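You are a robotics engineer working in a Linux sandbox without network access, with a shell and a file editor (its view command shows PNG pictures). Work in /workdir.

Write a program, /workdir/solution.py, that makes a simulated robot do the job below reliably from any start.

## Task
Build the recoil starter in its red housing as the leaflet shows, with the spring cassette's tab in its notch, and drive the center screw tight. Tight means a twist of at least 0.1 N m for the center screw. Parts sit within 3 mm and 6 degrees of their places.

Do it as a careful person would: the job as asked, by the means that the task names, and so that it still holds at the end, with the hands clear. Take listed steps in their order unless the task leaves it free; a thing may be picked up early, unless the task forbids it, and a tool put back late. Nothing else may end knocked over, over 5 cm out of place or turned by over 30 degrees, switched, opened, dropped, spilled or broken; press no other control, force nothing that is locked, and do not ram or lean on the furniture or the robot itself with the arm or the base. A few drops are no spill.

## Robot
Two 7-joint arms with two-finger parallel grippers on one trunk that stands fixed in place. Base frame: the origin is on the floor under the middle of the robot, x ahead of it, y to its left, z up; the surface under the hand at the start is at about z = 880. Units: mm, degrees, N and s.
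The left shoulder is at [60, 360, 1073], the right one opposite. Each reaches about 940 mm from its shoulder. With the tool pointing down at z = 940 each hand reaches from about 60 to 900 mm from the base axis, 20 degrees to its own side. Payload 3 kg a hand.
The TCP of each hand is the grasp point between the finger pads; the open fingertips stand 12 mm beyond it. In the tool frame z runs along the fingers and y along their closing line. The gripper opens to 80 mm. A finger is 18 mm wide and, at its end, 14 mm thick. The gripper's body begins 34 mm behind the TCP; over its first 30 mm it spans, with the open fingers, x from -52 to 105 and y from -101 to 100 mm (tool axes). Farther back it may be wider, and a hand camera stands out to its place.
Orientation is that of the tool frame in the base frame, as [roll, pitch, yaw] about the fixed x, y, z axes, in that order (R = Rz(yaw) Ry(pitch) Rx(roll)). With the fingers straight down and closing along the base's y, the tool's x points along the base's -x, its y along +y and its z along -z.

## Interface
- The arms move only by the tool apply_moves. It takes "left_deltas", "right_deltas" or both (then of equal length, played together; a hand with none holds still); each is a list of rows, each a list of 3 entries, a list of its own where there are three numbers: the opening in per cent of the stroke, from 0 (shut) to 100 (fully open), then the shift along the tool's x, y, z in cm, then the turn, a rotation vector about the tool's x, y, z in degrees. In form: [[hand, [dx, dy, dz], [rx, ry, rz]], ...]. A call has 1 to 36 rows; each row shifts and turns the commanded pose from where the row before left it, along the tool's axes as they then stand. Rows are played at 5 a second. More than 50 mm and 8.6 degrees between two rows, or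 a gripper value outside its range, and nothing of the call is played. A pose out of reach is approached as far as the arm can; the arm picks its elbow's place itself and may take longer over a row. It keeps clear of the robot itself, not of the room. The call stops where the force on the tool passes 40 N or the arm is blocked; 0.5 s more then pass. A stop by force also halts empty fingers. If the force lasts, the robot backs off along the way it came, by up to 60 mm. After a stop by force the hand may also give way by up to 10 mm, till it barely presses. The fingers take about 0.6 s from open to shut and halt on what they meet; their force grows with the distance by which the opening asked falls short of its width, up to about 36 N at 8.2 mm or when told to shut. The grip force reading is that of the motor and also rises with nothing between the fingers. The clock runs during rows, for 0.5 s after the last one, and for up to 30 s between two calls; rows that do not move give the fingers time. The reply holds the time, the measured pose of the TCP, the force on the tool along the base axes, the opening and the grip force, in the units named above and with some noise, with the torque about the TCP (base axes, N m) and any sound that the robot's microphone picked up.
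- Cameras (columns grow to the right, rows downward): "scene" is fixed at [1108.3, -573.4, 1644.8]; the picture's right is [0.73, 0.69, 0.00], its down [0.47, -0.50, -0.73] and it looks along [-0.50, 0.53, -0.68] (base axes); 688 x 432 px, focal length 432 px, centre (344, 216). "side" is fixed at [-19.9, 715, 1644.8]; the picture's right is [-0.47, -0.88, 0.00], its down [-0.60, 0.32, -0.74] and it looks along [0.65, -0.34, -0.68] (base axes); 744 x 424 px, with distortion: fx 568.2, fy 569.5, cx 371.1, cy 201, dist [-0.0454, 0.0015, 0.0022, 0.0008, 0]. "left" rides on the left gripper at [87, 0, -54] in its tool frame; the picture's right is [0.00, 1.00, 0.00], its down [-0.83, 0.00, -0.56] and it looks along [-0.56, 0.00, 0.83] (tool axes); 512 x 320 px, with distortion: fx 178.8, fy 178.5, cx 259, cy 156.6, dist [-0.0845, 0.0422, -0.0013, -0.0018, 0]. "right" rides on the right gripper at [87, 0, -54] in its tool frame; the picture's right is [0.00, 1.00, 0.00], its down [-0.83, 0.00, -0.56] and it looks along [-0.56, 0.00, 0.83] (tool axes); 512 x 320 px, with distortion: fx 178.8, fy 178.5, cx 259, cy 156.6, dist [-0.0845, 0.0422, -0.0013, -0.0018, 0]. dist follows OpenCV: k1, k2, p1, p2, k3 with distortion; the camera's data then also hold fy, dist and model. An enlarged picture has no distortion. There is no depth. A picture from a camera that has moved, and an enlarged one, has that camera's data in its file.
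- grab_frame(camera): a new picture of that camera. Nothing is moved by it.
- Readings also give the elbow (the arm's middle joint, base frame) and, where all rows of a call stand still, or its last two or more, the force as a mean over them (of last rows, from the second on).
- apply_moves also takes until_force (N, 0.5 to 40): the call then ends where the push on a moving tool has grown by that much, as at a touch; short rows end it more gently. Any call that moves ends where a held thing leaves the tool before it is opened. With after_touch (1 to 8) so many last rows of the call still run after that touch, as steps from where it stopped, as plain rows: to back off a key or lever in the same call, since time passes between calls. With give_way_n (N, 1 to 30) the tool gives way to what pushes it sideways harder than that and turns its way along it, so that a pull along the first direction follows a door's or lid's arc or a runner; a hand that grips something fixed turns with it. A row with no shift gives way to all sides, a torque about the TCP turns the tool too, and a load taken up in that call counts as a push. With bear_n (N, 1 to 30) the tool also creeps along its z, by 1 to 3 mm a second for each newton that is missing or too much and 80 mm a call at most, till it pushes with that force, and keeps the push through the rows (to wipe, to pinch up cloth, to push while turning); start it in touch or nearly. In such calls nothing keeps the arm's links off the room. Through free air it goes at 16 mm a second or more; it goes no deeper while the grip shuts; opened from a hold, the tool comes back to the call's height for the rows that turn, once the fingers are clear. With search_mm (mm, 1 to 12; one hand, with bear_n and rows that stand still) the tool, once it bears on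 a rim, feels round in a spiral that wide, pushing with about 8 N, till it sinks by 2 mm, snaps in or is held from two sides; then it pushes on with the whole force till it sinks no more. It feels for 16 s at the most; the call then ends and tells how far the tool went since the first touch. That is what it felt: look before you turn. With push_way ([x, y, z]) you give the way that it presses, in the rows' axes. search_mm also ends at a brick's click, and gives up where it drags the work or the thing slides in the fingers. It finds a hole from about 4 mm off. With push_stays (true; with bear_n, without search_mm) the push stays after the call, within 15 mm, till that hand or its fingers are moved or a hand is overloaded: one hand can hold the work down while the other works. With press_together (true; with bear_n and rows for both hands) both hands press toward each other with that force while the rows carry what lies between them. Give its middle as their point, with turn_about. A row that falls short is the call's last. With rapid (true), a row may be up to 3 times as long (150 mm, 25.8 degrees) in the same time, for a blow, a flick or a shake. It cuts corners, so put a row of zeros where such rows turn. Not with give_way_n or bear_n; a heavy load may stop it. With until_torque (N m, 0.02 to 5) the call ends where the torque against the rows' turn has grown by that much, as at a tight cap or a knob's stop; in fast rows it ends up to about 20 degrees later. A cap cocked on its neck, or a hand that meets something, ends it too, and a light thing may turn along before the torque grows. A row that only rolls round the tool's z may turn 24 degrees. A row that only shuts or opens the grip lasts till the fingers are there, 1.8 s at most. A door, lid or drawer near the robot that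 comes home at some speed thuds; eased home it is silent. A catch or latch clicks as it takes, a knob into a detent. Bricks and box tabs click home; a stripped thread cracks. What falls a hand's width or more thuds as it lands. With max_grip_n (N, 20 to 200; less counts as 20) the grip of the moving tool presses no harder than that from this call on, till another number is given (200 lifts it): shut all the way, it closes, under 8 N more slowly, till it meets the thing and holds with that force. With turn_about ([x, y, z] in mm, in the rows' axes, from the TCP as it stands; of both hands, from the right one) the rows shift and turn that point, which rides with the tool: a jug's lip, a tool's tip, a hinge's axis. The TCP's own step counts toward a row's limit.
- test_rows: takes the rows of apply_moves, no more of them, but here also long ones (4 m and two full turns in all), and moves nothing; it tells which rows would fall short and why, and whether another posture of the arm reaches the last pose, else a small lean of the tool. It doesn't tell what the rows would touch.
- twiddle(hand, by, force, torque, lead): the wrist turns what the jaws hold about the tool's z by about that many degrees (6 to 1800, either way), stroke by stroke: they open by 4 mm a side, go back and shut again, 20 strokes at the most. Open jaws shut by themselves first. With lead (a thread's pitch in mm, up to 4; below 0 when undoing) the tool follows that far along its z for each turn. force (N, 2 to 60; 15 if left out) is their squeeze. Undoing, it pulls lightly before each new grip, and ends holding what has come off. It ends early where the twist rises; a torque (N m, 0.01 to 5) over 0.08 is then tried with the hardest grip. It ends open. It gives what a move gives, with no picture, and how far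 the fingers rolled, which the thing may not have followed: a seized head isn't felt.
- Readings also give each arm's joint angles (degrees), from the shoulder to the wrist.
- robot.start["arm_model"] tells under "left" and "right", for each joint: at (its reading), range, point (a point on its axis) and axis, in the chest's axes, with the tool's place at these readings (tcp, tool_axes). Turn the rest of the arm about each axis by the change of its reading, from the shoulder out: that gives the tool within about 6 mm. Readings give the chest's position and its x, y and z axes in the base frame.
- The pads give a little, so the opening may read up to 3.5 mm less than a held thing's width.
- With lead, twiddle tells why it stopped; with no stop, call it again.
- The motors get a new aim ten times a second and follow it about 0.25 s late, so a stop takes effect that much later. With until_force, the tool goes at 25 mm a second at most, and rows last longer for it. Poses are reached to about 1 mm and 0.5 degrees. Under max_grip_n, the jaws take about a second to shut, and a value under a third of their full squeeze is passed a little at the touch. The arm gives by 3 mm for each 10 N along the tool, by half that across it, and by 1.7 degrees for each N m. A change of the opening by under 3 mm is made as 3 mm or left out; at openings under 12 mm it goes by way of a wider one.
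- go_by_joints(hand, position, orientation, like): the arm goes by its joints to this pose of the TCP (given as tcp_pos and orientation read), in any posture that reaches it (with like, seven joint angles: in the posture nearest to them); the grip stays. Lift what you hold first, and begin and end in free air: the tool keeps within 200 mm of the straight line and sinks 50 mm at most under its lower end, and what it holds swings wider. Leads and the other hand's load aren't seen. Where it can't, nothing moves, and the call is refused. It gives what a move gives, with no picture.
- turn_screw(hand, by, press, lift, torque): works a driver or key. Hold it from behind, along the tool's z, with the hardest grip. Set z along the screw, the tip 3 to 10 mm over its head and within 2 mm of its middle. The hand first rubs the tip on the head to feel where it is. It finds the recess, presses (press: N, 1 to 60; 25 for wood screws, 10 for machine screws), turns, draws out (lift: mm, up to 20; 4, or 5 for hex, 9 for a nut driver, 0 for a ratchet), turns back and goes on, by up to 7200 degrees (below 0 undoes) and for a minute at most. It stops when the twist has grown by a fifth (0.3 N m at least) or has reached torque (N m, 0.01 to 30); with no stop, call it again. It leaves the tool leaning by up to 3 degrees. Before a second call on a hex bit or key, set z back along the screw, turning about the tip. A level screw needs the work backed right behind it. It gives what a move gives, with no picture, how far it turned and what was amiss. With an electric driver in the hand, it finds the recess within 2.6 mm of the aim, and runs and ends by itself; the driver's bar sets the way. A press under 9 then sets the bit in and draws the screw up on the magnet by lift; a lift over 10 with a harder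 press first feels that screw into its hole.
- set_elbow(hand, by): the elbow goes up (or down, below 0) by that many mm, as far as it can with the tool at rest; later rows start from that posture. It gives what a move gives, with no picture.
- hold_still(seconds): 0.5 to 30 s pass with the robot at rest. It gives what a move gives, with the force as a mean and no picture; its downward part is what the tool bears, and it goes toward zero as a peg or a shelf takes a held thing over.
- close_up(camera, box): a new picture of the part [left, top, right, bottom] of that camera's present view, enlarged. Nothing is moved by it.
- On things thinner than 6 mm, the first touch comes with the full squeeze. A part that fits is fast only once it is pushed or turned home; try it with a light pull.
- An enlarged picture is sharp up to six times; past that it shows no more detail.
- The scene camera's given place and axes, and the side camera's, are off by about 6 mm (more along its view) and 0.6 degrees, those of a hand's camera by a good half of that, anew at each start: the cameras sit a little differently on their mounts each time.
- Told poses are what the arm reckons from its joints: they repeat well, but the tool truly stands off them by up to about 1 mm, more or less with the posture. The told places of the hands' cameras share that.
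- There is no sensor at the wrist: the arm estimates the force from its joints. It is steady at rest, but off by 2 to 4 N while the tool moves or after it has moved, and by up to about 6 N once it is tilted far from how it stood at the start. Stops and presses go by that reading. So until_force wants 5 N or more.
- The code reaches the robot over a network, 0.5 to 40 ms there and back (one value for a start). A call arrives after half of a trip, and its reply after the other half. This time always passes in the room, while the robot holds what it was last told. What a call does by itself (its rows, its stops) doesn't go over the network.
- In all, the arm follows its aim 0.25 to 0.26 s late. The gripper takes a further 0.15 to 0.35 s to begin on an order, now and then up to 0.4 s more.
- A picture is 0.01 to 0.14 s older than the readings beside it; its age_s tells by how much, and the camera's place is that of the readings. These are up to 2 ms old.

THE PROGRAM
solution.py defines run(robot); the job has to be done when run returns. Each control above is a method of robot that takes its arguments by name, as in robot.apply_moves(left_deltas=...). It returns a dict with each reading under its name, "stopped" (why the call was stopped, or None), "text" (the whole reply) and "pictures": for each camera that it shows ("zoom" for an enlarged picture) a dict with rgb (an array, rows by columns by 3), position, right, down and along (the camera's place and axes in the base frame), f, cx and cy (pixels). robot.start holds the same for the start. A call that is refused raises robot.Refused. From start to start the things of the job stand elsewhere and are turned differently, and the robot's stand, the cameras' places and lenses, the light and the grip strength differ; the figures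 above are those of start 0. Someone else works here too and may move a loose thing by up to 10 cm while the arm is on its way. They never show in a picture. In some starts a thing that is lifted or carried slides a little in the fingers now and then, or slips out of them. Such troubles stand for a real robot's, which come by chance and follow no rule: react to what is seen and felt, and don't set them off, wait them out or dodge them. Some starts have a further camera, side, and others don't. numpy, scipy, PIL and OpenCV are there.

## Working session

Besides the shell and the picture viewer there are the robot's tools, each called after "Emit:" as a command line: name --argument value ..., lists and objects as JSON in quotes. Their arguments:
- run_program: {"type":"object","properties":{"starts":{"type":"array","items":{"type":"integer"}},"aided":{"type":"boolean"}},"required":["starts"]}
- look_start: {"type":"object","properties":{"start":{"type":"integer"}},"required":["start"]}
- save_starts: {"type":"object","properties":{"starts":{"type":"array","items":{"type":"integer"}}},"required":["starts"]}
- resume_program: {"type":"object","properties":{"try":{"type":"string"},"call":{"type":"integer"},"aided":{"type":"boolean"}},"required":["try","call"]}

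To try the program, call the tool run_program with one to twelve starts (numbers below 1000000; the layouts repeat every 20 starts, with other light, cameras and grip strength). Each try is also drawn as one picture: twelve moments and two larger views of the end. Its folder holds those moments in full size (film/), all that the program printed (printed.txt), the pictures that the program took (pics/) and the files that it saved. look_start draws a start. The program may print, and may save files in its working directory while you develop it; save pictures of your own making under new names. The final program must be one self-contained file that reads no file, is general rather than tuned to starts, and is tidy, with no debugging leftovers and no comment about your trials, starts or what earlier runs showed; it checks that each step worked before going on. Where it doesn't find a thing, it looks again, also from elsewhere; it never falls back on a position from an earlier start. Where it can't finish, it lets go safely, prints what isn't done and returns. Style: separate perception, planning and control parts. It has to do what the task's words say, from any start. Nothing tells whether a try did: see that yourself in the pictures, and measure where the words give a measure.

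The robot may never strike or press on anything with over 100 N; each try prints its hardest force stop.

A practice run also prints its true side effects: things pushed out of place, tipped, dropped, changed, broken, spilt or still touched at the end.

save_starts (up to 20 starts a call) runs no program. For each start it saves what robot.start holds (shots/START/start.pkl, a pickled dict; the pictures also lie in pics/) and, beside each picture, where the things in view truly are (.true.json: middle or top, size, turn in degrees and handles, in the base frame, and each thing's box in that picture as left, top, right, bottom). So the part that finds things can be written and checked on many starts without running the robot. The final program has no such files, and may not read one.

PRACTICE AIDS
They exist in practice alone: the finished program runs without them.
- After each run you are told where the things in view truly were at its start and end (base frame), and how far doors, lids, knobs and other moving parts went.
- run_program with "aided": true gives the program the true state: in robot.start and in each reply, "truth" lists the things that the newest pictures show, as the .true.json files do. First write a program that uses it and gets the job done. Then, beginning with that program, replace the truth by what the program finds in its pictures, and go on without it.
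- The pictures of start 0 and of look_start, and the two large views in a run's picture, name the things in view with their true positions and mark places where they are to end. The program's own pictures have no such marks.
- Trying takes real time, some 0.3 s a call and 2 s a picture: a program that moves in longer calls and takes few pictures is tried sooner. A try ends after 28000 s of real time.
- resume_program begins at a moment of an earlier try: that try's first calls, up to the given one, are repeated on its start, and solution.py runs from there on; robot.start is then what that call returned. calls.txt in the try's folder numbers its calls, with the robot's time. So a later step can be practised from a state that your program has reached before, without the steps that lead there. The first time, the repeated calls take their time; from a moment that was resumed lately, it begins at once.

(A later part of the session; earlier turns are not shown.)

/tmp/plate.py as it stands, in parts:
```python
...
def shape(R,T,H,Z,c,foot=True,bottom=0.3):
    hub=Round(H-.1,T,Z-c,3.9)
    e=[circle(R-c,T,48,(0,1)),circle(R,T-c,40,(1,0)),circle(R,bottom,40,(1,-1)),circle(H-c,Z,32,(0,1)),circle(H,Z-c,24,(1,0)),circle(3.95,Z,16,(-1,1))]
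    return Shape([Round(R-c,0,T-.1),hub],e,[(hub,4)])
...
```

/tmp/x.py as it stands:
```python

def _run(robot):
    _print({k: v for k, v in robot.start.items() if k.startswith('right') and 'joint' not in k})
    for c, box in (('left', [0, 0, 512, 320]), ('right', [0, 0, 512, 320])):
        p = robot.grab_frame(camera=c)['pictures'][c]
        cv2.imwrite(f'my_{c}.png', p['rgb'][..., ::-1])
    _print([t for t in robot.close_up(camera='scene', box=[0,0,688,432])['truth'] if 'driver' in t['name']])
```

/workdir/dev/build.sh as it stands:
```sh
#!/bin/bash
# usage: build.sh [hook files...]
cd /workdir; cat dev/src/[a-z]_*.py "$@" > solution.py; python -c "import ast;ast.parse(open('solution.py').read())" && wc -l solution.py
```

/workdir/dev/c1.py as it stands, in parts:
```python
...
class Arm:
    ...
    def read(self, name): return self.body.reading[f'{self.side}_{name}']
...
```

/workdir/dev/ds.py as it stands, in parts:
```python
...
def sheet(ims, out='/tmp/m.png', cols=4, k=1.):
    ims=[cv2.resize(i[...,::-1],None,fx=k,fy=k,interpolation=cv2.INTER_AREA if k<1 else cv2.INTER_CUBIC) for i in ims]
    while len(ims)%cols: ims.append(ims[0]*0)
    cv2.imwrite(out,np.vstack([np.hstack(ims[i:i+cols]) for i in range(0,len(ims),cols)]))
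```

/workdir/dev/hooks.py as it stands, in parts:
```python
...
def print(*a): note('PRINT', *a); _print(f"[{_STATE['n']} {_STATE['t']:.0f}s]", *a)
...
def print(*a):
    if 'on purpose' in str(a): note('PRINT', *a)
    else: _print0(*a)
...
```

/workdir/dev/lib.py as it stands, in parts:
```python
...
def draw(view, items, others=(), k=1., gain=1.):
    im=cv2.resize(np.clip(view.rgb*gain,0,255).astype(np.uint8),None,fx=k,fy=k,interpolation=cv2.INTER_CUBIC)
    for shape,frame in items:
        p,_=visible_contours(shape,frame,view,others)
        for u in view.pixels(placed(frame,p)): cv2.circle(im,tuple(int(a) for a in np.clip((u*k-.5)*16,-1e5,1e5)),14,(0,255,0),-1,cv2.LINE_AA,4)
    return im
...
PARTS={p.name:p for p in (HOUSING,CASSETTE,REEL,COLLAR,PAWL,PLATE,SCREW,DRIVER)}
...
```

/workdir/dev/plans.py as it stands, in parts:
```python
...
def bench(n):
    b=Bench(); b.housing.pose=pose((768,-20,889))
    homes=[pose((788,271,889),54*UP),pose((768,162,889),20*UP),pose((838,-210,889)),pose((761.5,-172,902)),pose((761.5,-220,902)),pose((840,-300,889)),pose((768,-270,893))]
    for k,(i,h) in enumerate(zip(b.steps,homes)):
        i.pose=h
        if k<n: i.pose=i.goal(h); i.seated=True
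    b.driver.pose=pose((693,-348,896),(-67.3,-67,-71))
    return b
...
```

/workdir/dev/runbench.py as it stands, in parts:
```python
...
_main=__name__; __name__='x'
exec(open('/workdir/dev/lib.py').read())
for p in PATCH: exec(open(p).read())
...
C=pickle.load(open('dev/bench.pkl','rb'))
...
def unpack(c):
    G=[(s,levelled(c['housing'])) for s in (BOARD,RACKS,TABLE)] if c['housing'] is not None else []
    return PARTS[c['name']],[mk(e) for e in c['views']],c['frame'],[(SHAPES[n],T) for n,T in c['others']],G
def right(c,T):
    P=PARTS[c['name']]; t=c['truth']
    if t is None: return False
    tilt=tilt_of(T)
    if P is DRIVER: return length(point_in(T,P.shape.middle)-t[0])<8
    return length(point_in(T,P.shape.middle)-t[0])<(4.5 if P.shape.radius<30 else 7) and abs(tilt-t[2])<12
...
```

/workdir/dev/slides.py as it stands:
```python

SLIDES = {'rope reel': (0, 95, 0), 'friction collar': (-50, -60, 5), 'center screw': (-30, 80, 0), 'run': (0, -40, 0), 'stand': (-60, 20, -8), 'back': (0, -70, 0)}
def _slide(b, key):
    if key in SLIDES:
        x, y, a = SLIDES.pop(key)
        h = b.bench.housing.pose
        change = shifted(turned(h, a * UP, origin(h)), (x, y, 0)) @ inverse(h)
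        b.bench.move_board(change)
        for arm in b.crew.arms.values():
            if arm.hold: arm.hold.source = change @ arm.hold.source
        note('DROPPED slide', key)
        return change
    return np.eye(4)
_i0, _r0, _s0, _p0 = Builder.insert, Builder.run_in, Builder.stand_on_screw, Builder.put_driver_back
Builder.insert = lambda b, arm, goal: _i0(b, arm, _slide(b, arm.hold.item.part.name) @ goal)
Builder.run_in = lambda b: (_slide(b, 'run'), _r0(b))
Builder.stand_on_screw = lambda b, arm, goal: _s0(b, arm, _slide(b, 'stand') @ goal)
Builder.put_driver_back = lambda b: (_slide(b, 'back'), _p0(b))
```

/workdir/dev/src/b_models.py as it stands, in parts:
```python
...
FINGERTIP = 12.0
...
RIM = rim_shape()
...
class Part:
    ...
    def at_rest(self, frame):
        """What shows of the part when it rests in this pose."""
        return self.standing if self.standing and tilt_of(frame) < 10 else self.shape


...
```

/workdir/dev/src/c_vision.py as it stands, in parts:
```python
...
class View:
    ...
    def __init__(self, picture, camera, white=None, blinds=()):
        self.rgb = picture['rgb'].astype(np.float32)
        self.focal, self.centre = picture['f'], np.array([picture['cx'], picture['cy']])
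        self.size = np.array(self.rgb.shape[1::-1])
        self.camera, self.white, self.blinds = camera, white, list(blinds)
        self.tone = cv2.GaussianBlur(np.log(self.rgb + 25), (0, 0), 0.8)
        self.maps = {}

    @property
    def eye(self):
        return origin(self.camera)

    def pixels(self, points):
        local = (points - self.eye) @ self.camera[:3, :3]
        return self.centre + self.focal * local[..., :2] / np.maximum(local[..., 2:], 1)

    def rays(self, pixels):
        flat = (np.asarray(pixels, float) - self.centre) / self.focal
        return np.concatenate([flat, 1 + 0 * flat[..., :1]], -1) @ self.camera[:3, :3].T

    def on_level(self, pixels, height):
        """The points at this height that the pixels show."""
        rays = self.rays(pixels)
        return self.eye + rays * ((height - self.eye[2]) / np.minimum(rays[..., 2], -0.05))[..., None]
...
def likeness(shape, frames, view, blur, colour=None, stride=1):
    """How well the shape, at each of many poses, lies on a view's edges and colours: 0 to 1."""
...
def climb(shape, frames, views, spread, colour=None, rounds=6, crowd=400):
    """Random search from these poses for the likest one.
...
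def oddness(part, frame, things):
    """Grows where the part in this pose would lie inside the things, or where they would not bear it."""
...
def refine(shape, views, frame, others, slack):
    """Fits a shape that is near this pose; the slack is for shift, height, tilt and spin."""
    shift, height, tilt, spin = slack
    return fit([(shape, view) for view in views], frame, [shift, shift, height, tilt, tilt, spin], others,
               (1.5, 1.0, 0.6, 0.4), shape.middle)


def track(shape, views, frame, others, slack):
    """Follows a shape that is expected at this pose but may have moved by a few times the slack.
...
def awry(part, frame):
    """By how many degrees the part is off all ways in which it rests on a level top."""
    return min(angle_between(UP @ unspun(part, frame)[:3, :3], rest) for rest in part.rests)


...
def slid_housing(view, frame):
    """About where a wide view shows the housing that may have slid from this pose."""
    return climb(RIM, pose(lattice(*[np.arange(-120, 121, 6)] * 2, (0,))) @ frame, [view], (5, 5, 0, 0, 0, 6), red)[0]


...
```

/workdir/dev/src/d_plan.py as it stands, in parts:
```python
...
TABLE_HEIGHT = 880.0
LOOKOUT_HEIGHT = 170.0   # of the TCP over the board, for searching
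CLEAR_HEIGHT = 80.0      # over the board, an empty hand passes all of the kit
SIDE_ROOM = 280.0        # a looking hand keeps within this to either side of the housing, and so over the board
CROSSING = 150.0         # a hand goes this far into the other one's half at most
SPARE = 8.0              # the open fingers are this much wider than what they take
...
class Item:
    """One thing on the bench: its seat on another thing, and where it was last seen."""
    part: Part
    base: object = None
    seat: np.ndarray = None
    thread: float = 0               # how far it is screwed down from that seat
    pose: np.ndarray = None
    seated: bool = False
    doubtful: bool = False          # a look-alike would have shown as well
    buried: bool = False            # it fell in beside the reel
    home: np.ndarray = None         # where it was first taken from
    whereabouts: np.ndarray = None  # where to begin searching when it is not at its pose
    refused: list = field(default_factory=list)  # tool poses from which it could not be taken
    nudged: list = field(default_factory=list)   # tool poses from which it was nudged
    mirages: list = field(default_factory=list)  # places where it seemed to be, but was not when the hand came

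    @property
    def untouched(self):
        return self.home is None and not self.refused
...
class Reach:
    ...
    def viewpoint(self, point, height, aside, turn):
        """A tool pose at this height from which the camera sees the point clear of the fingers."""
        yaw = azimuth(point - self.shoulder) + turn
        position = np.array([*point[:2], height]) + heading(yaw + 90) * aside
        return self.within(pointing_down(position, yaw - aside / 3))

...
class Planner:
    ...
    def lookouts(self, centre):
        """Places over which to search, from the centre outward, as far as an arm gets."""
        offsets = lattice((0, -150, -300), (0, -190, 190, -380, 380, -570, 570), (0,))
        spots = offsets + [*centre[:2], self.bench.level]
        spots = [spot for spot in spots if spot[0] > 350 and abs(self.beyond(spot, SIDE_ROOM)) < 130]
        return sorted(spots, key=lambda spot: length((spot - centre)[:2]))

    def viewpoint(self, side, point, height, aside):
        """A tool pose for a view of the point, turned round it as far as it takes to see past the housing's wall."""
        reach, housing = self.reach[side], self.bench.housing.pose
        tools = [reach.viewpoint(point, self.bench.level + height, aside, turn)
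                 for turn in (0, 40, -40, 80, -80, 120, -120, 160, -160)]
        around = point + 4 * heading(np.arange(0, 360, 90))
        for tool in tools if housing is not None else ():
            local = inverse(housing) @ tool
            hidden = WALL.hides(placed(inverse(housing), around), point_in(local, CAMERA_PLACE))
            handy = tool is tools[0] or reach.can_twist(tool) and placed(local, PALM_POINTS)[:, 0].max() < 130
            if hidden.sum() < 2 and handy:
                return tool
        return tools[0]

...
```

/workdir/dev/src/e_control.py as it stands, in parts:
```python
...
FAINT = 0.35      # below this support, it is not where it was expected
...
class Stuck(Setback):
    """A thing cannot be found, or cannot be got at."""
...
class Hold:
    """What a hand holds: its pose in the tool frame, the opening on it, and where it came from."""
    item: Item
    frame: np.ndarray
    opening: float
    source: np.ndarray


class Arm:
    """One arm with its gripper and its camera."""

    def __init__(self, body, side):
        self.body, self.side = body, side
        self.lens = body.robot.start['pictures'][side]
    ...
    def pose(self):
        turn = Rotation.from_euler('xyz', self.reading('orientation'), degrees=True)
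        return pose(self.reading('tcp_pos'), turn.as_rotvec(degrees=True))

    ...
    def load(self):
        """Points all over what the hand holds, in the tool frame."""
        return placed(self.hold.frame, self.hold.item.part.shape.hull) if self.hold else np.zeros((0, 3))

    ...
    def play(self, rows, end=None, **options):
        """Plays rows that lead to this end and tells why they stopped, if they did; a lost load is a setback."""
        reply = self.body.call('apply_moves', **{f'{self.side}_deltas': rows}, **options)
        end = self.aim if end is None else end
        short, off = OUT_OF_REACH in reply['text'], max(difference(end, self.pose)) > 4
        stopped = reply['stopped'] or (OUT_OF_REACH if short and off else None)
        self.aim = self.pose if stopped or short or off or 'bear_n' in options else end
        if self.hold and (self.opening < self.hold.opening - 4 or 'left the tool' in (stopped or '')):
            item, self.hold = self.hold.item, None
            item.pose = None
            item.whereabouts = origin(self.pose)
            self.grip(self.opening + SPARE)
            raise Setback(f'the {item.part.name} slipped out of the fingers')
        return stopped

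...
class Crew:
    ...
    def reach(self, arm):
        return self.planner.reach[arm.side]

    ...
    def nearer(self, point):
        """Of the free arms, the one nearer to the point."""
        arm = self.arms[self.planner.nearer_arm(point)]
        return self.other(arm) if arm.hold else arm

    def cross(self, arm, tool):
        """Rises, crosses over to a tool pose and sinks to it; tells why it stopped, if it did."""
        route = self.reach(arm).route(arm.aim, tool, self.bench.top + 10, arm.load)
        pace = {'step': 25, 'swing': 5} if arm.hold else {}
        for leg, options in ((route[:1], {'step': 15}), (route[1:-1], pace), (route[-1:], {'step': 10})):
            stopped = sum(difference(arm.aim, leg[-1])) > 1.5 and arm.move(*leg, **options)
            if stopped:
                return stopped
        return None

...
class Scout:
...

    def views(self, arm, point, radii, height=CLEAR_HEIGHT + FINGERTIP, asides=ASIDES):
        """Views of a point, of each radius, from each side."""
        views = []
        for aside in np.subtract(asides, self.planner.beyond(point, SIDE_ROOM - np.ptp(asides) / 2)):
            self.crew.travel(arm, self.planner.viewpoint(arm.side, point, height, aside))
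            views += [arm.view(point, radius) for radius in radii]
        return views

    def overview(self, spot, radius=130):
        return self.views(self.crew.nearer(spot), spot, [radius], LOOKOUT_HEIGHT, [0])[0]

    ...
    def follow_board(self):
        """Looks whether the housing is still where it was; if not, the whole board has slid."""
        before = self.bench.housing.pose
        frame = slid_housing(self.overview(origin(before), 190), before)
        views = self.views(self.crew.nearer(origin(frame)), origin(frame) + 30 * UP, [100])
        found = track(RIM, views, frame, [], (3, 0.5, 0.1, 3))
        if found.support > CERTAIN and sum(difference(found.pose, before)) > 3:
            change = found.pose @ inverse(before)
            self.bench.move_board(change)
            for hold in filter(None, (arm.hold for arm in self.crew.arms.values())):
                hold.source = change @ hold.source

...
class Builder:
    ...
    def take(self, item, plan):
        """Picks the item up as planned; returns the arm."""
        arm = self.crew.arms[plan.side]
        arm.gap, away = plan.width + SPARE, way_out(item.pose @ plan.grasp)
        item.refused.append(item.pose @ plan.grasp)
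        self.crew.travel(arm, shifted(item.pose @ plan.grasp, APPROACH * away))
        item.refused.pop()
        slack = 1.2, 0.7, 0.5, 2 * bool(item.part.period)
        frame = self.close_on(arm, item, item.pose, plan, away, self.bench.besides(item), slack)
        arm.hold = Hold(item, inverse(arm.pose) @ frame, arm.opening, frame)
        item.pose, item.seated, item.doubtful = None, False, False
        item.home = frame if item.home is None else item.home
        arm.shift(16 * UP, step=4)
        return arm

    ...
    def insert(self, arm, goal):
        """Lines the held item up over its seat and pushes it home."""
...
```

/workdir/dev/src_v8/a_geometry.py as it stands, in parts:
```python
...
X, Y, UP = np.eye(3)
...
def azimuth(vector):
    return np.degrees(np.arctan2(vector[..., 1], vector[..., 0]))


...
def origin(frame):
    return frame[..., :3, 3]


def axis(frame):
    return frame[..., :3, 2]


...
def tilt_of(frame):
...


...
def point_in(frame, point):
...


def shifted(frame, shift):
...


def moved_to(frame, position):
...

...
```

```bash
cd /workdir; cp -r dev/src dev/src_v9; cat > /tmp/ed.py <<'EOF'
import sys; sys.path.insert(0,'/workdir/dev'); from edit import *
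sub('d','''CLEAR_HEIGHT = 80.0      # over the board, an empty hand passes all of the kit
''','''CLEAR_HEIGHT = 80.0      # over the board, an empty hand passes all of the kit
UPENDED_HEIGHT = 125.0   # over the board, a large part stands no higher when it leans in the housing
''')
sub('d','''    buried: bool = False            # it fell in beside the reel
''','''    fallen: bool = False            # it slipped from a hand, and has not been taken up since
    buried: bool = False            # it fell in beside the reel
''')
sub('d','''    @property
    def ground(self):''','''    @property
    def ceiling(self):
        """The height at which a hand passes everything; a large part that has fallen may stand on end."""
        upended = any(item.fallen and not item.seated and item.part.shape.radius > 40 for item in self.items)
        return (self.level + UPENDED_HEIGHT if upended else self.top) + 10

    @property
    def ground(self):''')
sub('d','''        tools = [reach.viewpoint(point, self.bench.level + height, aside, turn)
                 for turn in (0, 40, -40, 80, -80, 120, -120, 160, -160)]
''','''        height = max(self.bench.level + height, self.bench.ceiling) + FINGERTIP
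        tools = [reach.viewpoint(point, height, aside, turn) for turn in (0, 40, -40, 80, -80, 120, -120, 160, -160)]
''')
sub('d','LOOKOUT_HEIGHT = 170.0   # of the TCP over the board, for searching','LOOKOUT_HEIGHT = 158.0   # of the fingertips over the board, for searching')
sub('e','height=CLEAR_HEIGHT + FINGERTIP,','height=CLEAR_HEIGHT,')
sub('e','self.bench.top + 10, arm.load','self.bench.ceiling, arm.load')
sub('e','''        if self.hold and (self.opening < self.hold.opening - 4 or 'left the tool' in (stopped or '')):
            item, self.hold = self.hold.item, None
            item.pose = None
            item.whereabouts = origin(self.pose)
''','''        if self.hold and (self.opening < self.hold.least_opening or 'left the tool' in (stopped or '')):
            item, self.hold = self.hold.item, None
            item.pose, item.fallen, item.whereabouts = None, True, origin(self.pose)
''')
sub('e','''    source: np.ndarray

''','''    source: np.ndarray

    @property
    def least_opening(self):
        """A thing that shifts between the pads may let them close a little, but no farther than this."""
        return self.opening - max(4, self.opening / 4)

''')
sub('e','item.pose, item.seated, item.doubtful = None, False, False','item.pose, item.seated, item.doubtful, item.fallen = None, False, False, False')
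sub('e','''        frame = slid_housing(self.overview(origin(before), 190), before)
        views = self.views(self.crew.nearer(origin(frame)), origin(frame) + 30 * UP, [100])
        found = track(RIM, views, frame, [], (3, 0.5, 0.1, 3))
''','''        for spot in self.planner.lookouts(origin(before)):
            frame = slid_housing(self.overview(spot, 190), moved_to(before, spot))
            views = self.views(self.crew.nearer(origin(frame)), origin(frame) + 30 * UP, [100])
            found = track(RIM, views, frame, [], (3, 0.5, 0.1, 3))
            if found.support > FAINT:
                break
        else:
            raise Stuck(self.bench.housing, 'is nowhere to be seen')
''')
EOF
python /tmp/ed.py; grep -n "FINGERTIP =" dev/src/*; grep -n "LOOKOUT_HEIGHT\|CLEAR_HEIGHT" dev/src/* dev/*.py | grep -v par.py | head -20; cat dev/drops.py | head -60; cat dev/mkdrop.sh
```

```text
dev/src/b_models.py:7:FINGERTIP = 12.0
dev/src/d_plan.py:8:LOOKOUT_HEIGHT = 158.0   # of the fingertips over the board, for searching
dev/src/d_plan.py:9:CLEAR_HEIGHT = 80.0      # over the board, an empty hand passes all of the kit
dev/src/d_plan.py:106:                    if item.seated and item.pose is not None), default=self.level + CLEAR_HEIGHT)
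dev/src/e_control.py:319:    def views(self, arm, point, radii, height=CLEAR_HEIGHT, asides=ASIDES):
dev/src/e_control.py:328:        return self.views(self.crew.nearer(spot), spot, [radius], LOOKOUT_HEIGHT, [0])[0]

DROP = {DROPS}
LAST = {LAST}
_HOME = {}
_RNG = []
def _drop(b, arm, goal):
    item, rng = arm.hold.item, _RNG[0]
    DROP[item.part.name] -= 1
    src = _HOME.setdefault(id(item), arm.hold.source)
    share = rng.uniform(0.2, 1.0)
    if item.part in (PAWL, SCREW) and 0.55 < share < 0.85: share -= 0.35
    shape = item.part.shape
    end = goal @ inverse(arm.hold.frame)
    route = b.crew.reach(arm).route(arm.aim, end, b.bench.top + 10, placed(arm.hold.frame, shape.hull))
    tool = route[int(share * (len(route) - 2))]
    want = point_in(src, shape.middle) * (1 - share) + point_in(goal, shape.middle) * share + rng.normal(size=3) * 6
    tool = shifted(tool, (want - point_in(tool @ arm.hold.frame, shape.middle)) * [1, 1, 0])
    tool = shifted(tool, (b.bench.top + 12 - lowest(shape, tool @ arm.hold.frame)) * UP)
    b.crew.travel(arm, b.crew.reach(arm).within(tool))
    arm.release(arm.opening + 6)
    arm.shift(30 * UP)
    arm.gap = 0
    item.pose, item.whereabouts = None, origin(arm.pose)
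    r = b.crew.body.call('close_up', camera='scene', box=[0, 0, 688, 432])
    note('DROPPED', item.part.name, [(t['centre'], t['yaw'], t['tilt']) for t in _STATE['truth'] if item.part.name.split()[-1] in t['name']])
    raise Setback('(dropped on purpose)')
def _patch(name):
    old = getattr(Builder, name)
    def new(b, arm, goal):
        if DROP.get(arm.hold.item.part.name): _drop(b, arm, goal)
        return old(b, arm, goal)
    setattr(Builder, name, new)
_patch('insert'); _patch('stand_on_screw')
def _run(robot):
    b = Builder(robot)
    _RNG.append(np.random.default_rng(int(robot.start['pictures']['scene']['rgb'].sum()) % 100000))
    try:
        for name, step in b.steps():
            b.persist(step)
            note('DONE', name)
            if LAST in name: break
        print('built')
    except Unfinished as e:
        print('STOPPED', e)
    finally:
        b.withdraw()
#!/bin/bash
# usage: mkdrop.sh "{'rope reel':3}" reel
cd /workdir; sed "s/{DROPS}/$1/; s/{LAST}/'$2'/" dev/drops.py > /tmp/x.py; dev/build.sh dev/hooks.py /tmp/x.py
```

```bash
cd /workdir; sed -i 's/item.pose, item.whereabouts = None, origin(arm.pose)/item.pose, item.fallen, item.whereabouts = None, True, origin(arm.pose)/' dev/drops.py; grep -n "whereabouts" dev/gaps.py dev/slides.py dev/fall.py; cat dev/mkbench.py; cat dev/lib.py | head -60; ls /tmp/bench_*
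```

```text
dev/gaps.py:31:    item.pose, item.whereabouts = None, origin(arm.pose)
__name__='x'
exec(open('/workdir/dev/lib.py').read())
KEY={'spring cassette':'cassette','rope reel':'reel','friction collar':'collar','pawl':'pawl','friction plate':'friction plate','center screw':'center screw','screwdriver':'driver'}
cases=[]; negs=[]
for name in sorted(os.listdir('runs')):
    if name<'036' or not os.path.exists(f'runs/{name}/log.pkl'): continue
    try: R=Run(name)
    except Exception as e: continue
    seen={}; nn=0
    for k,f in enumerate(R.fits):
        if f['kind']!='identify' or f['name'] not in KEY: continue
        E=[R.views[i] for i in f['views']]
        if 'survey' in E[0]['tags'] or not E[0]['truth']: continue
        P=PARTS[f['name']]
        tr=[t for e in E for t in truth(e,KEY[f['name']]) if f['name']!='center screw' or True]
        g=point_in(f['frame'],P.shape.middle)
        near=sorted([t for t in tr if length(np.array(t[0])-g)<max(30,P.shape.radius+10)],key=lambda t:length(np.array(t[0])-g))
        H=[T for n,T in f['others'] if n=='housing']
        c=dict(run=name,k=k,name=f['name'],views=[{q:e[q] for q in ('jpg','f','centre','camera','white','opening','tool')} for e in E],frame=f['frame'],others=[(n,T) for n,T in f['others'] if n],housing=H[0] if H else None,old=f['support'])
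        if near:
            t=near[0]; key=(f['name'],tuple(np.round(np.array(t[0])/4)),round(t[2]/10))
            if any(n.rstrip('*')==f['name'] and length(point_in(T,P.shape.middle)-t[0])<8 for n,T in c['others']): continue
            seen[key]=seen.get(key,0)+1
            if seen[key]<=2: cases.append(dict(c,truth=t))
        elif f['support']>0.3 and nn<3 and tr and min(length(np.array(t[0])-g) for t in tr)>70:
            nn+=1; negs.append(dict(c,truth=None))
import collections
print(collections.Counter((c['name'],'flat' if c['truth'][2]<4 else 'odd') for c in cases),len(negs),collections.Counter(c['name'] for c in negs))
pickle.dump(cases+negs,open('/workdir/dev/bench.pkl','wb'))
import sys, os, pickle, glob
os.chdir('/workdir'); sys.path.insert(0,'/workdir/dev')
for _f in sorted(glob.glob('dev/src/[a-z]_*.py')): exec(compile(open(_f).read(),_f,'exec'))
from ds import RUNS, log, sheet
np.set_printoptions(suppress=True, linewidth=190, precision=2)
_a=np.degrees(np.arcsin(.5628)); _r=np.radians(_a)
MOUNT=np.eye(4); MOUNT[:3,3]=[86.6,0,-53.6]; MOUNT[:3,:3]=np.array([[0,1,0],[-np.cos(_r),0,-np.sin(_r)],[-np.sin(_r),0,np.cos(_r)]]).T
def draw(view, items, others=(), k=1., gain=1.):
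    im=cv2.resize(np.clip(view.rgb*gain,0,255).astype(np.uint8),None,fx=k,fy=k,interpolation=cv2.INTER_CUBIC)
    for shape,frame in items:
        p,_=visible_contours(shape,frame,view,others)
        for u in view.pixels(placed(frame,p)): cv2.circle(im,tuple(int(a) for a in np.clip((u*k-.5)*16,-1e5,1e5)),14,(0,255,0),-1,cv2.LINE_AA,4)
    return im
def vec(T): return np.r_[origin(T),turn_of(T)]
def calib(L,h):
    E=[e for e in L if e['tag']=='finger' and e['hand']==h]
    S=[(finger_shape(e['last'][h+'_opening']),View(e['pic'],MOUNT)) for e in E]
    g=np.arange(-10,10.1,1); F=pose(np.array(list(itertools.product(g,g,g))))@FINGER_AXES
    sc=sum(likeness(s,F,v,1,None,2) for s,v in S)/3; T=F[sc.argmax()]
    f=fit(S,T,[5,5,5,.35,.35,.35],pivot=point_in(inverse(T),origin(MOUNT)),reaches=(1,.6,.4,.3,.3))
    mount=FINGER_AXES@inverse(f.pose)@MOUNT
    s,v=S[2]; p=np.array([[sg*(9+11.8),z,8.74] for sg in(-1,1) for z in range(-3,8)])
    white=np.median(v.lookup(cv2.GaussianBlur(v.rgb,(0,0),2),v.pixels(placed(f.pose,p))),0)+8
    return mount,white
def tool_of(e): return camera_pose(e['pic'])@inverse(MOUNT)
def mkview(e,cal):
    h=e['hand']; T=tool_of(e); v=View(e['pic'],T@cal[h][0],cal[h][1],[(finger_shape(e['last'][h+'_opening']),T@FINGER_AXES)]); v.tool=T; v.e=e; return v
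def rect(v,c,z,half,n=600,gain=1):
    g=np.linspace(-half,half,n); Yy,Xx=np.meshgrid(g,g)
    uv=v.pixels(np.stack([c[0]-Xx,c[1]-Yy,0*Xx+z],-1)).astype(np.float32)-.5
    return np.clip(cv2.remap(v.rgb,uv,None,cv2.INTER_CUBIC)*gain,0,255).astype(np.uint8)
SHAPES={p.name+k:s for p in (HOUSING,CASSETTE,REEL,COLLAR,PAWL,PLATE,SCREW,DRIVER) for s,k in ((p.shape,''),(p.standing,'*')) if s}
SHAPES['rim']=RIM
PARTS={p.name:p for p in (HOUSING,CASSETTE,REEL,COLLAR,PAWL,PLATE,SCREW,DRIVER)}
class Run:
    def __init__(s,name):
        s.name=name; d=pickle.load(open(f'runs/{name}/log.pkl','rb')); s.views,s.fits=d['views'],d['fits']
    def view(s,i):
        e=s.views[i]; v=View(dict(rgb=cv2.imdecode(e['jpg'],1),f=e['f'],cx=e['centre'][0],cy=e['centre'][1]),e['camera'],e['white'],[(finger_shape(e['opening']),e['tool']@FINGER_AXES)]); v.e=e; v.index=i; return v
    def args(s,k):
        f=s.fits[k]; return (PARTS if f['kind']=='identify' else SHAPES)[f['name']],[s.view(i) for i in f['views']],f['frame'],[(SHAPES[n],T) for n,T in f['others'] if n]
    def show(s,k,T=None,gain=1.3):
        f=s.fits[k]; what,V,_,O=s.args(k); T=f['pose'] if T is None else T
        return [draw(v,[(what.at_rest(T) if isinstance(what,Part) else what,T)],O,gain=gain) for v in V]
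def truth(e,name): return [(t['centre'],t['yaw'],t['tilt']) for t in e['truth'] or [] if name in t['name']]
/tmp/bench_base.pkl
```

```bash
cd /workdir; sed -i 's/item.pose, item.whereabouts = None, origin(arm.pose)/item.pose, item.fallen, item.whereabouts = None, True, origin(arm.pose)/' dev/gaps.py
cat > /tmp/wrong.py <<'EOF'
import sys
TAG_=sys.argv[1]; sys.argv=['x','-','True']
exec(open('/workdir/dev/runbench.py').read())
res=pickle.load(open(f'/tmp/bench_{TAG_}.pkl','rb'))
for i,p,s,ok,dt in res:
    c=C[i]
    if c['truth'] is not None and (not ok or s<.56):
        P=PARTS[c['name']]; t=c['truth']
        print(i,c['run'],c['k'],c['name'],'OK' if ok else 'WRONG',round(s,2),'truth',np.round(t[0]),round(t[1]),round(t[2]),'| fit',np.round(point_in(p,P.shape.middle)),round(float(tilt_of(p))),'| guess',np.round(point_in(c['frame'],P.shape.middle)),round(float(tilt_of(c['frame']))))
EOF
OMP_NUM_THREADS=1 python /tmp/wrong.py base
```

```text
97 044_start116 53 pawl WRONG 0.34 truth [742.  38. 909.] -68 111 | fit [738.  37. 913.] 0 | guess [750.  39. 904.] 49
98 044_start116 54 pawl WRONG 0.36 truth [742.  38. 909.] -68 111 | fit [733.  35. 913.] 0 | guess [764.  37. 902.] 47
102 044_start116 80 pawl OK 0.52 truth [747.  33. 902.] -51 180 | fit [747.  33. 901.] 180 | guess [751.  33. 896.] 84
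103 044_start116 81 pawl WRONG 0.32 truth [747.  33. 902.] -51 180 | fit [749.  33. 900.] 43 | guess [743.  27. 905.] 38
128 044_start117 40 pawl WRONG 0.42 truth [722.  29. 910.] -61 98 | fit [726.  28. 915.] 36 | guess [722.  25. 920.] 54
129 044_start117 41 pawl WRONG 0.35 truth [722.  29. 910.] -61 98 | fit [725.  28. 914.] 27 | guess [734.  23. 911.] 53
144 045_start116 112 pawl OK 0.42 truth [762. -83. 902.] -101 180 | fit [761. -83. 902.] 180 | guess [777. -82. 877.] 0
145 045_start116 114 pawl OK 0.4 truth [762. -83. 902.] -101 180 | fit [762. -84. 902.] 180 | guess [755. -70. 908.] 0
158 046_start116 51 pawl WRONG 0.39 truth [721. -66. 909.] -147 90 | fit [715. -63. 908.] 61 | guess [716. -63. 912.] 71
159 046_start116 52 pawl WRONG 0.36 truth [721. -66. 909.] -147 90 | fit [718. -68. 908.] 41 | guess [722. -69. 913.] 72
352 051_start121 13 spring cassette WRONG 0.24 truth [763.  -4. 922.] -22 90 | fit [785.  15. 920.] 44 | guess [768.   6. 918.] 111
353 051_start121 14 spring cassette WRONG 0.29 truth [763.  -4. 922.] -22 90 | fit [780.   9. 919.] 65 | guess [768.   3. 932.] 66
381 051_start122 103 pawl OK 0.54 truth [ 764. -140.  893.] -178 90 | fit [ 764. -141.  894.] 90 | guess [ 762. -145.  894.] 0
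382 051_start122 106 pawl OK 0.53 truth [ 764. -140.  893.] -178 90 | fit [ 764. -141.  894.] 90 | guess [ 780. -142.  874.] 0
398 051_start123 13 spring cassette OK 0.55 truth [729.  80. 914.] 175 90 | fit [730.  80. 914.] 90 | guess [725.  81. 928.] 91
399 051_start123 14 spring cassette WRONG 0.33 truth [729.  80. 914.] 175 90 | fit [742.  89. 918.] 76 | guess [709.  81. 938.] 89
504 054_start126 30 rope reel OK 0.39 truth [756.  -7. 944.] -64 45 | fit [756.  -6. 944.] 44 | guess [751. -24. 958.] 0
505 054_start126 31 rope reel WRONG 0.29 truth [749.   0. 940.] -86 40 | fit [761.  10. 905.] 129 | guess [757. -14. 928.] 126
506 054_start126 32 rope reel WRONG 0.32 truth [732.  43. 940.] -86 40 | fit [778.   3. 952.] 42 | guess [779.  23. 949.] 48
507 054_start126 38 rope reel OK 0.45 truth [773. 151. 940.] -107 40 | fit [775. 149. 940.] 40 | guess [779. 170. 918.] 34
508 054_start126 40 rope reel OK 0.41 truth [772. 152. 940.] -104 40 | fit [773. 151. 940.] 40 | guess [788. 145. 917.] 31
540 054_start127 106 pawl WRONG 0.34 truth [729. -65. 911.] 142 104 | fit [728. -69. 910.] 44 | guess [730. -61. 898.] 79
541 054_start127 107 pawl WRONG 0.44 truth [729. -65. 911.] 142 104 | fit [730. -69. 915.] 101 | guess [727. -68. 916.] 52
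593 054_start129 16 spring cassette WRONG 0.18 truth [759.  -3. 923.] -20 90 | fit [806.  -7. 894.] 0 | guess [794.  10. 907.] 63
594 054_start129 20 spring cassette WRONG 0.27 truth [759.  -3. 923.] -20 90 | fit [777.  -3. 919.] 81 | guess [761. -32. 918.] 55
611 054_start129 320 pawl WRONG 0.37 truth [749. -70. 899.] 72 45 | fit [751. -71. 897.] 11 | guess [752. -72. 896.] 0
612 054_start129 322 pawl WRONG 0.31 truth [749. -70. 899.] 72 45 | fit [748. -70. 902.] 16 | guess [751. -71. 897.] 11
613 054_start129 341 pawl WRONG 0.45 truth [750. -69. 899.] 73 46 | fit [753. -68. 895.] 0 | guess [753. -67. 878.] 0
614 054_start129 344 pawl WRONG 0.4 truth [750. -69. 899.] 73 46 | fit [754. -69. 894.] 0 | guess [745. -67. 903.] 35
```

```bash
cd /workdir; cat > /tmp/see.py <<'EOF'
import sys
TAG_=sys.argv[1]; IDS=[int(a) for a in sys.argv[2:]]; sys.argv=['x','-','True']
exec(open('/workdir/dev/runbench.py').read())
res={r[0]:r for r in pickle.load(open(f'/tmp/bench_{TAG_}.pkl','rb'))}
ims=[]
for i in IDS:
    P,V,F,O,G=unpack(C[i]); T=res[i][1]
    for v in V: 
        im=draw(v,[(P.at_rest(T),T)],O,gain=1.2); cv2.putText(im,str(i),(5,25),0,.8,(255,255,0),2); ims.append(im)
sheet(ims,cols=4)
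EOF
OMP_NUM_THREADS=1 python /tmp/see.py base 97 128 158 540 611 613 352 594
```

```text
(no output)
```

View /tmp/m.png

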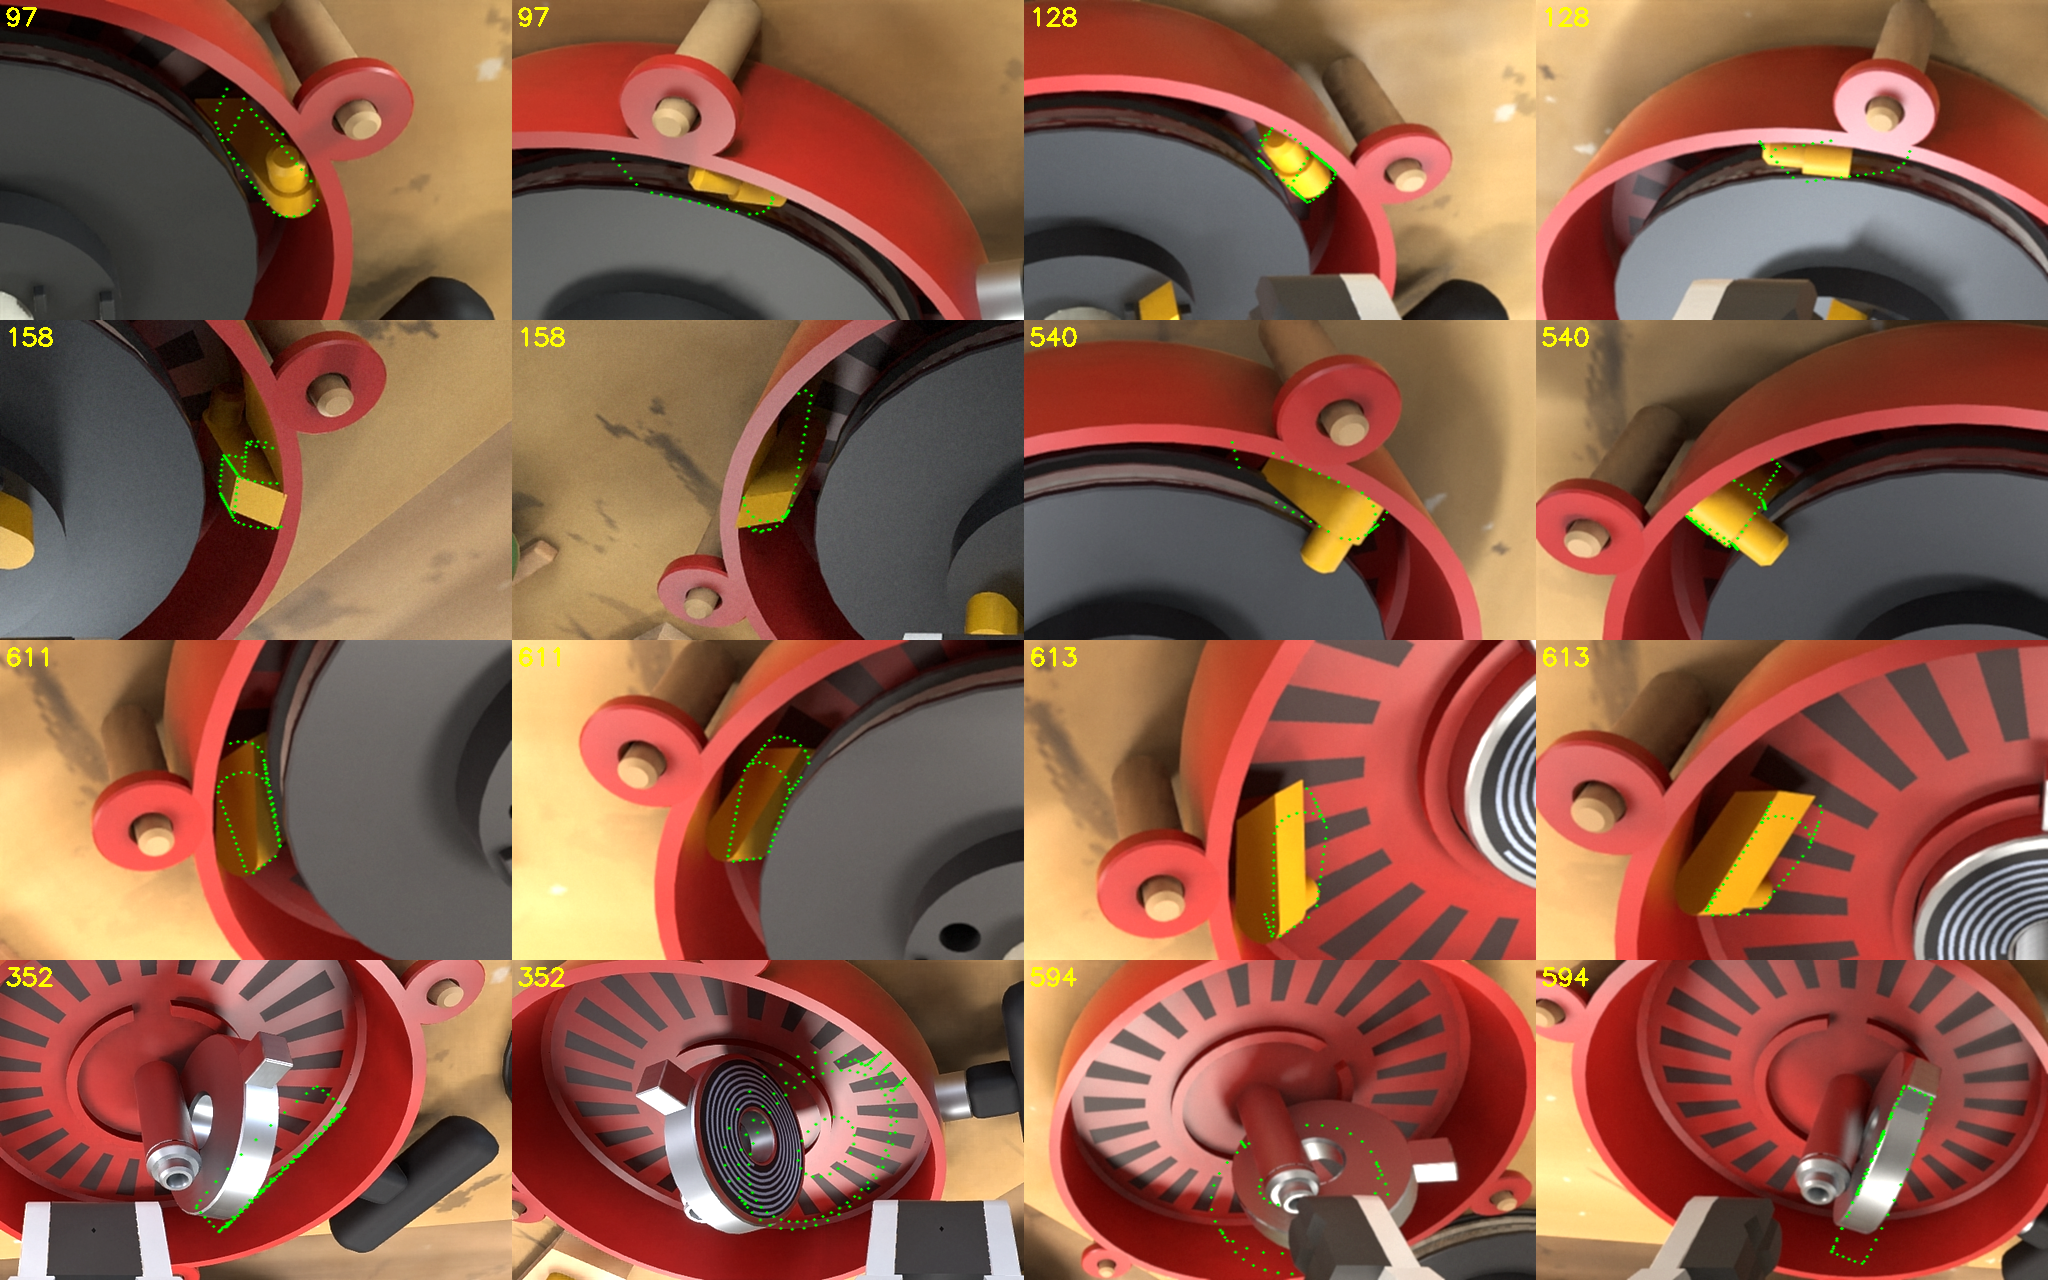

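```bash
cd /workdir; cat > /tmp/tru.py <<'EOF'
import sys
IDS=[int(a) for a in sys.argv[1:]]; sys.argv=['x','-','True']
exec(open('/workdir/dev/runbench.py').read())
res={r[0]:r for r in pickle.load(open(f'/tmp/bench_base.pkl','rb'))}
def merit(P,V,T,O,G):
    f=refine(P.at_rest(T),V,T,O,(3,3,12,5))
    lk=np.mean([likeness(P.shape,f.pose[None],v,.4,P.colour,2) for v in V]); lk0=np.mean([likeness(P.shape,f.pose[None],v,.4,None,2) for v in V])
    return f,lk,lk0
ims=[];TR={}
for i in IDS:
    c=C[i];P,V,F,O,G=unpack(c); t=c['truth']; rng=np.random.default_rng(0)
    R=pose(turn=Rotation.from_quat(rng.normal(size=(60000,4))).as_rotvec(degrees=True))
    R=R[np.abs(tilt_of(R)-t[2])<5]; R=shifted(R@pose(-P.shape.middle),np.array(t[0]))
    best=None
    for part in np.array_split(R[np.argsort(azimuth(axis(R)))],8):
        T,s=climb(P.shape,part,V,[2,2,2,5,5,5],None,7,600)
        f,lk,lk0=merit(P,V,T,O,G)
        if right(c,f.pose) and (best is None or f.support+lk0>best[0].support+best[2]): best=(f,lk,lk0)
    w=merit(P,V,res[i][1],O,G)
    print(i,c['name'],'wrong sup/lk/lk0 %.2f %.2f %.2f odd %.2f'%(w[0].support,w[1],w[2],oddness(P,w[0].pose,O+G)), 'truth', best and '%.2f %.2f %.2f odd %.2f awry %.0f'%(best[0].support,best[1],best[2],oddness(P,best[0].pose,O+G),awry(P,best[0].pose)),flush=True)
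    if best:
        TR[i]=best[0].pose
        for v in V: ims.append(draw(v,[(P.shape,best[0].pose)],O,gain=1.2))
sheet(ims,cols=4); pickle.dump(TR,open('/tmp/tr.pkl','wb'))
EOF
OMP_NUM_THREADS=1 python /tmp/tru.py 103 540 611 613 614 352 353 399 593 594
```

```text
103 pawl wrong sup/lk/lk0 0.76 0.31 0.39 odd 0.02 truth 0.91 0.25 0.42 odd 0.00 awry 2
540 pawl wrong sup/lk/lk0 0.56 0.28 0.34 odd 0.00 truth 0.55 0.32 0.46 odd 0.04 awry 67
611 pawl wrong sup/lk/lk0 0.52 0.27 0.40 odd 0.01 truth 0.82 0.18 0.46 odd 0.00 awry 45
613 pawl wrong sup/lk/lk0 0.34 0.19 0.28 odd 0.00 truth 0.83 0.28 0.66 odd 0.00 awry 46
614 pawl wrong sup/lk/lk0 0.35 0.21 0.30 odd 0.00 truth None
352 spring cassette wrong sup/lk/lk0 0.38 0.20 0.31 odd 0.10 truth 0.77 0.32 0.67 odd 0.00 awry 90
353 spring cassette wrong sup/lk/lk0 0.52 0.25 0.34 odd 0.00 truth 0.89 0.37 0.70 odd 0.00 awry 90
399 spring cassette wrong sup/lk/lk0 0.46 0.34 0.39 odd 0.00 truth 0.80 0.43 0.62 odd 0.00 awry 90
593 spring cassette wrong sup/lk/lk0 0.31 0.10 0.21 odd 0.02 truth 0.70 0.24 0.63 odd 0.00 awry 90
594 spring cassette wrong sup/lk/lk0 0.32 0.30 0.33 odd 0.01 truth 0.66 0.26 0.52 odd 0.00 awry 90
```

```bash
cd /workdir; cat > /tmp/heavy.py <<'EOF'
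import sys
sys.argv=['x','-','True']
exec(open('/workdir/dev/runbench.py').read())
IDS=[103,540,611,612,613,614,352,353,399,593,594,505,506]
def trial(a):
    i,cfg=a; N,groups,crowd,rounds,usecol,sf,spreadf=cfg
    c=C[i];P,V,F,O,G=unpack(c); rng=np.random.default_rng(3); t0=time.process_time()
    mark=point_in(F,P.mark[1]); r=P.mark[2]
    out=[]
    for g in range(groups):
        R=pose(mark+rng.normal(size=(N,3))*r*spreadf,Rotation.from_quat(rng.normal(size=(N,4))).as_rotvec(degrees=True))@pose(-np.asarray(P.mark[1],float))
        st=max(2.5,r/sf)
        T,s=climb(P.shape,R,V,[st,st,st,14,14,14],P.colour if usecol else None,rounds,crowd)
        f=refine(P.shape,V,T,O,(3,3,12,5))
        out.append((f.support+s-2*oddness(P,f.pose,O+G),right(c,f.pose)))
    return int(max(out)[1]),sum(o[1] for o in out),time.process_time()-t0
sys.modules['x']=sys.modules['__main__']
with mp.get_context('fork').Pool(2) as pool:
  for cfg in [(3000,6,600,8,1,8,.6),(3000,6,600,8,0,8,.6),(3000,6,600,10,1,4,.6),(3000,6,600,10,0,4,.6),(3000,2,2000,10,1,5,.6),(3000,2,2000,10,0,5,.6)]:
    r=pool.map(trial,[(i,cfg) for i in IDS],1)
    print(cfg,''.join(str(x[0]) for x in r),[int(x[1]) for x in r],'%.1fs'%np.mean([x[2] for x in r]),flush=True)
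EOF
OMP_NUM_THREADS=1 python /tmp/heavy.py; grep -n "def contours" -A25 dev/src/a_geometry.py
```

```text
(3000, 6, 600, 8, 1, 8, 0.6) 0000000000100 [0, 0, 0, 0, 0, 0, 0, 0, 0, 0, 3, 0, 0] 2.1s
(3000, 6, 600, 8, 0, 8, 0.6) 0000001010000 [0, 0, 0, 0, 0, 0, 1, 0, 1, 0, 0, 0, 0] 1.8s
(3000, 6, 600, 10, 1, 4, 0.6) 0000000000100 [0, 0, 0, 0, 0, 0, 0, 0, 0, 0, 4, 0, 0] 2.3s
(3000, 6, 600, 10, 0, 4, 0.6) 0000000000000 [0, 0, 0, 0, 0, 0, 0, 0, 0, 0, 0, 0, 0] 2.0s
(3000, 2, 2000, 10, 1, 5, 0.6) 0000000000000 [0, 0, 0, 0, 0, 0, 0, 0, 0, 0, 0, 0, 0] 1.7s
(3000, 2, 2000, 10, 0, 5, 0.6) 0000000000000 [0, 0, 0, 0, 0, 0, 0, 0, 0, 0, 0, 0, 0] 1.5s
245:    def contours(self, eyes, stride=1):
246-        """For each eye: points and tangents of all contours, and which of them face it."""
247-        edges = self.edges[::stride]
248-        points, tangents = (np.broadcast_to(edges[:, k], (len(eyes), len(edges), 3)) for k in (0, 1))
249-        facing = np.maximum(*(eyes @ edges[:, k].T - np.sum(edges[:, 0] * edges[:, k], 1) for k in (2, 3))) > 1
250-        pieces = [(points, tangents, facing)]
251-        for solid, count in self.flanks:
252-            away = eyes[:, :2] - solid.centre
253-            spread = np.degrees(np.arccos(np.minimum(solid.radius / length(away), 1)))
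254-            heights = np.linspace(solid.low, solid.high, max(1, count // stride) + 2)[1:-1, None] * UP
255-            for sign in (-1, 1):
256-                flank = (heading(azimuth(away) + sign * spread) * solid.radius + [*solid.centre, 0])[:, None] + heights
257-                pieces.append((flank, UP + 0 * flank, (spread[:, None] + 0 * flank[..., 0]) > 60))
258-        return tuple(np.concatenate(piece, 1) for piece in zip(*pieces))
259-
260-
261-def lowest(shape, frame):
262-    return placed(frame, shape.hull)[..., 2].min(-1)
263-
264-
265-def gaps(points, things, floor=-np.inf):
266-    """How far each point stays from the things and from the floor; 10 at most."""
267-    flat = points.reshape(-1, 3)
268-    result = np.minimum(flat[:, 2] - floor, 10)
269-    spread = length(flat - flat[0]).max()
270-    for shape, frame in things:
```

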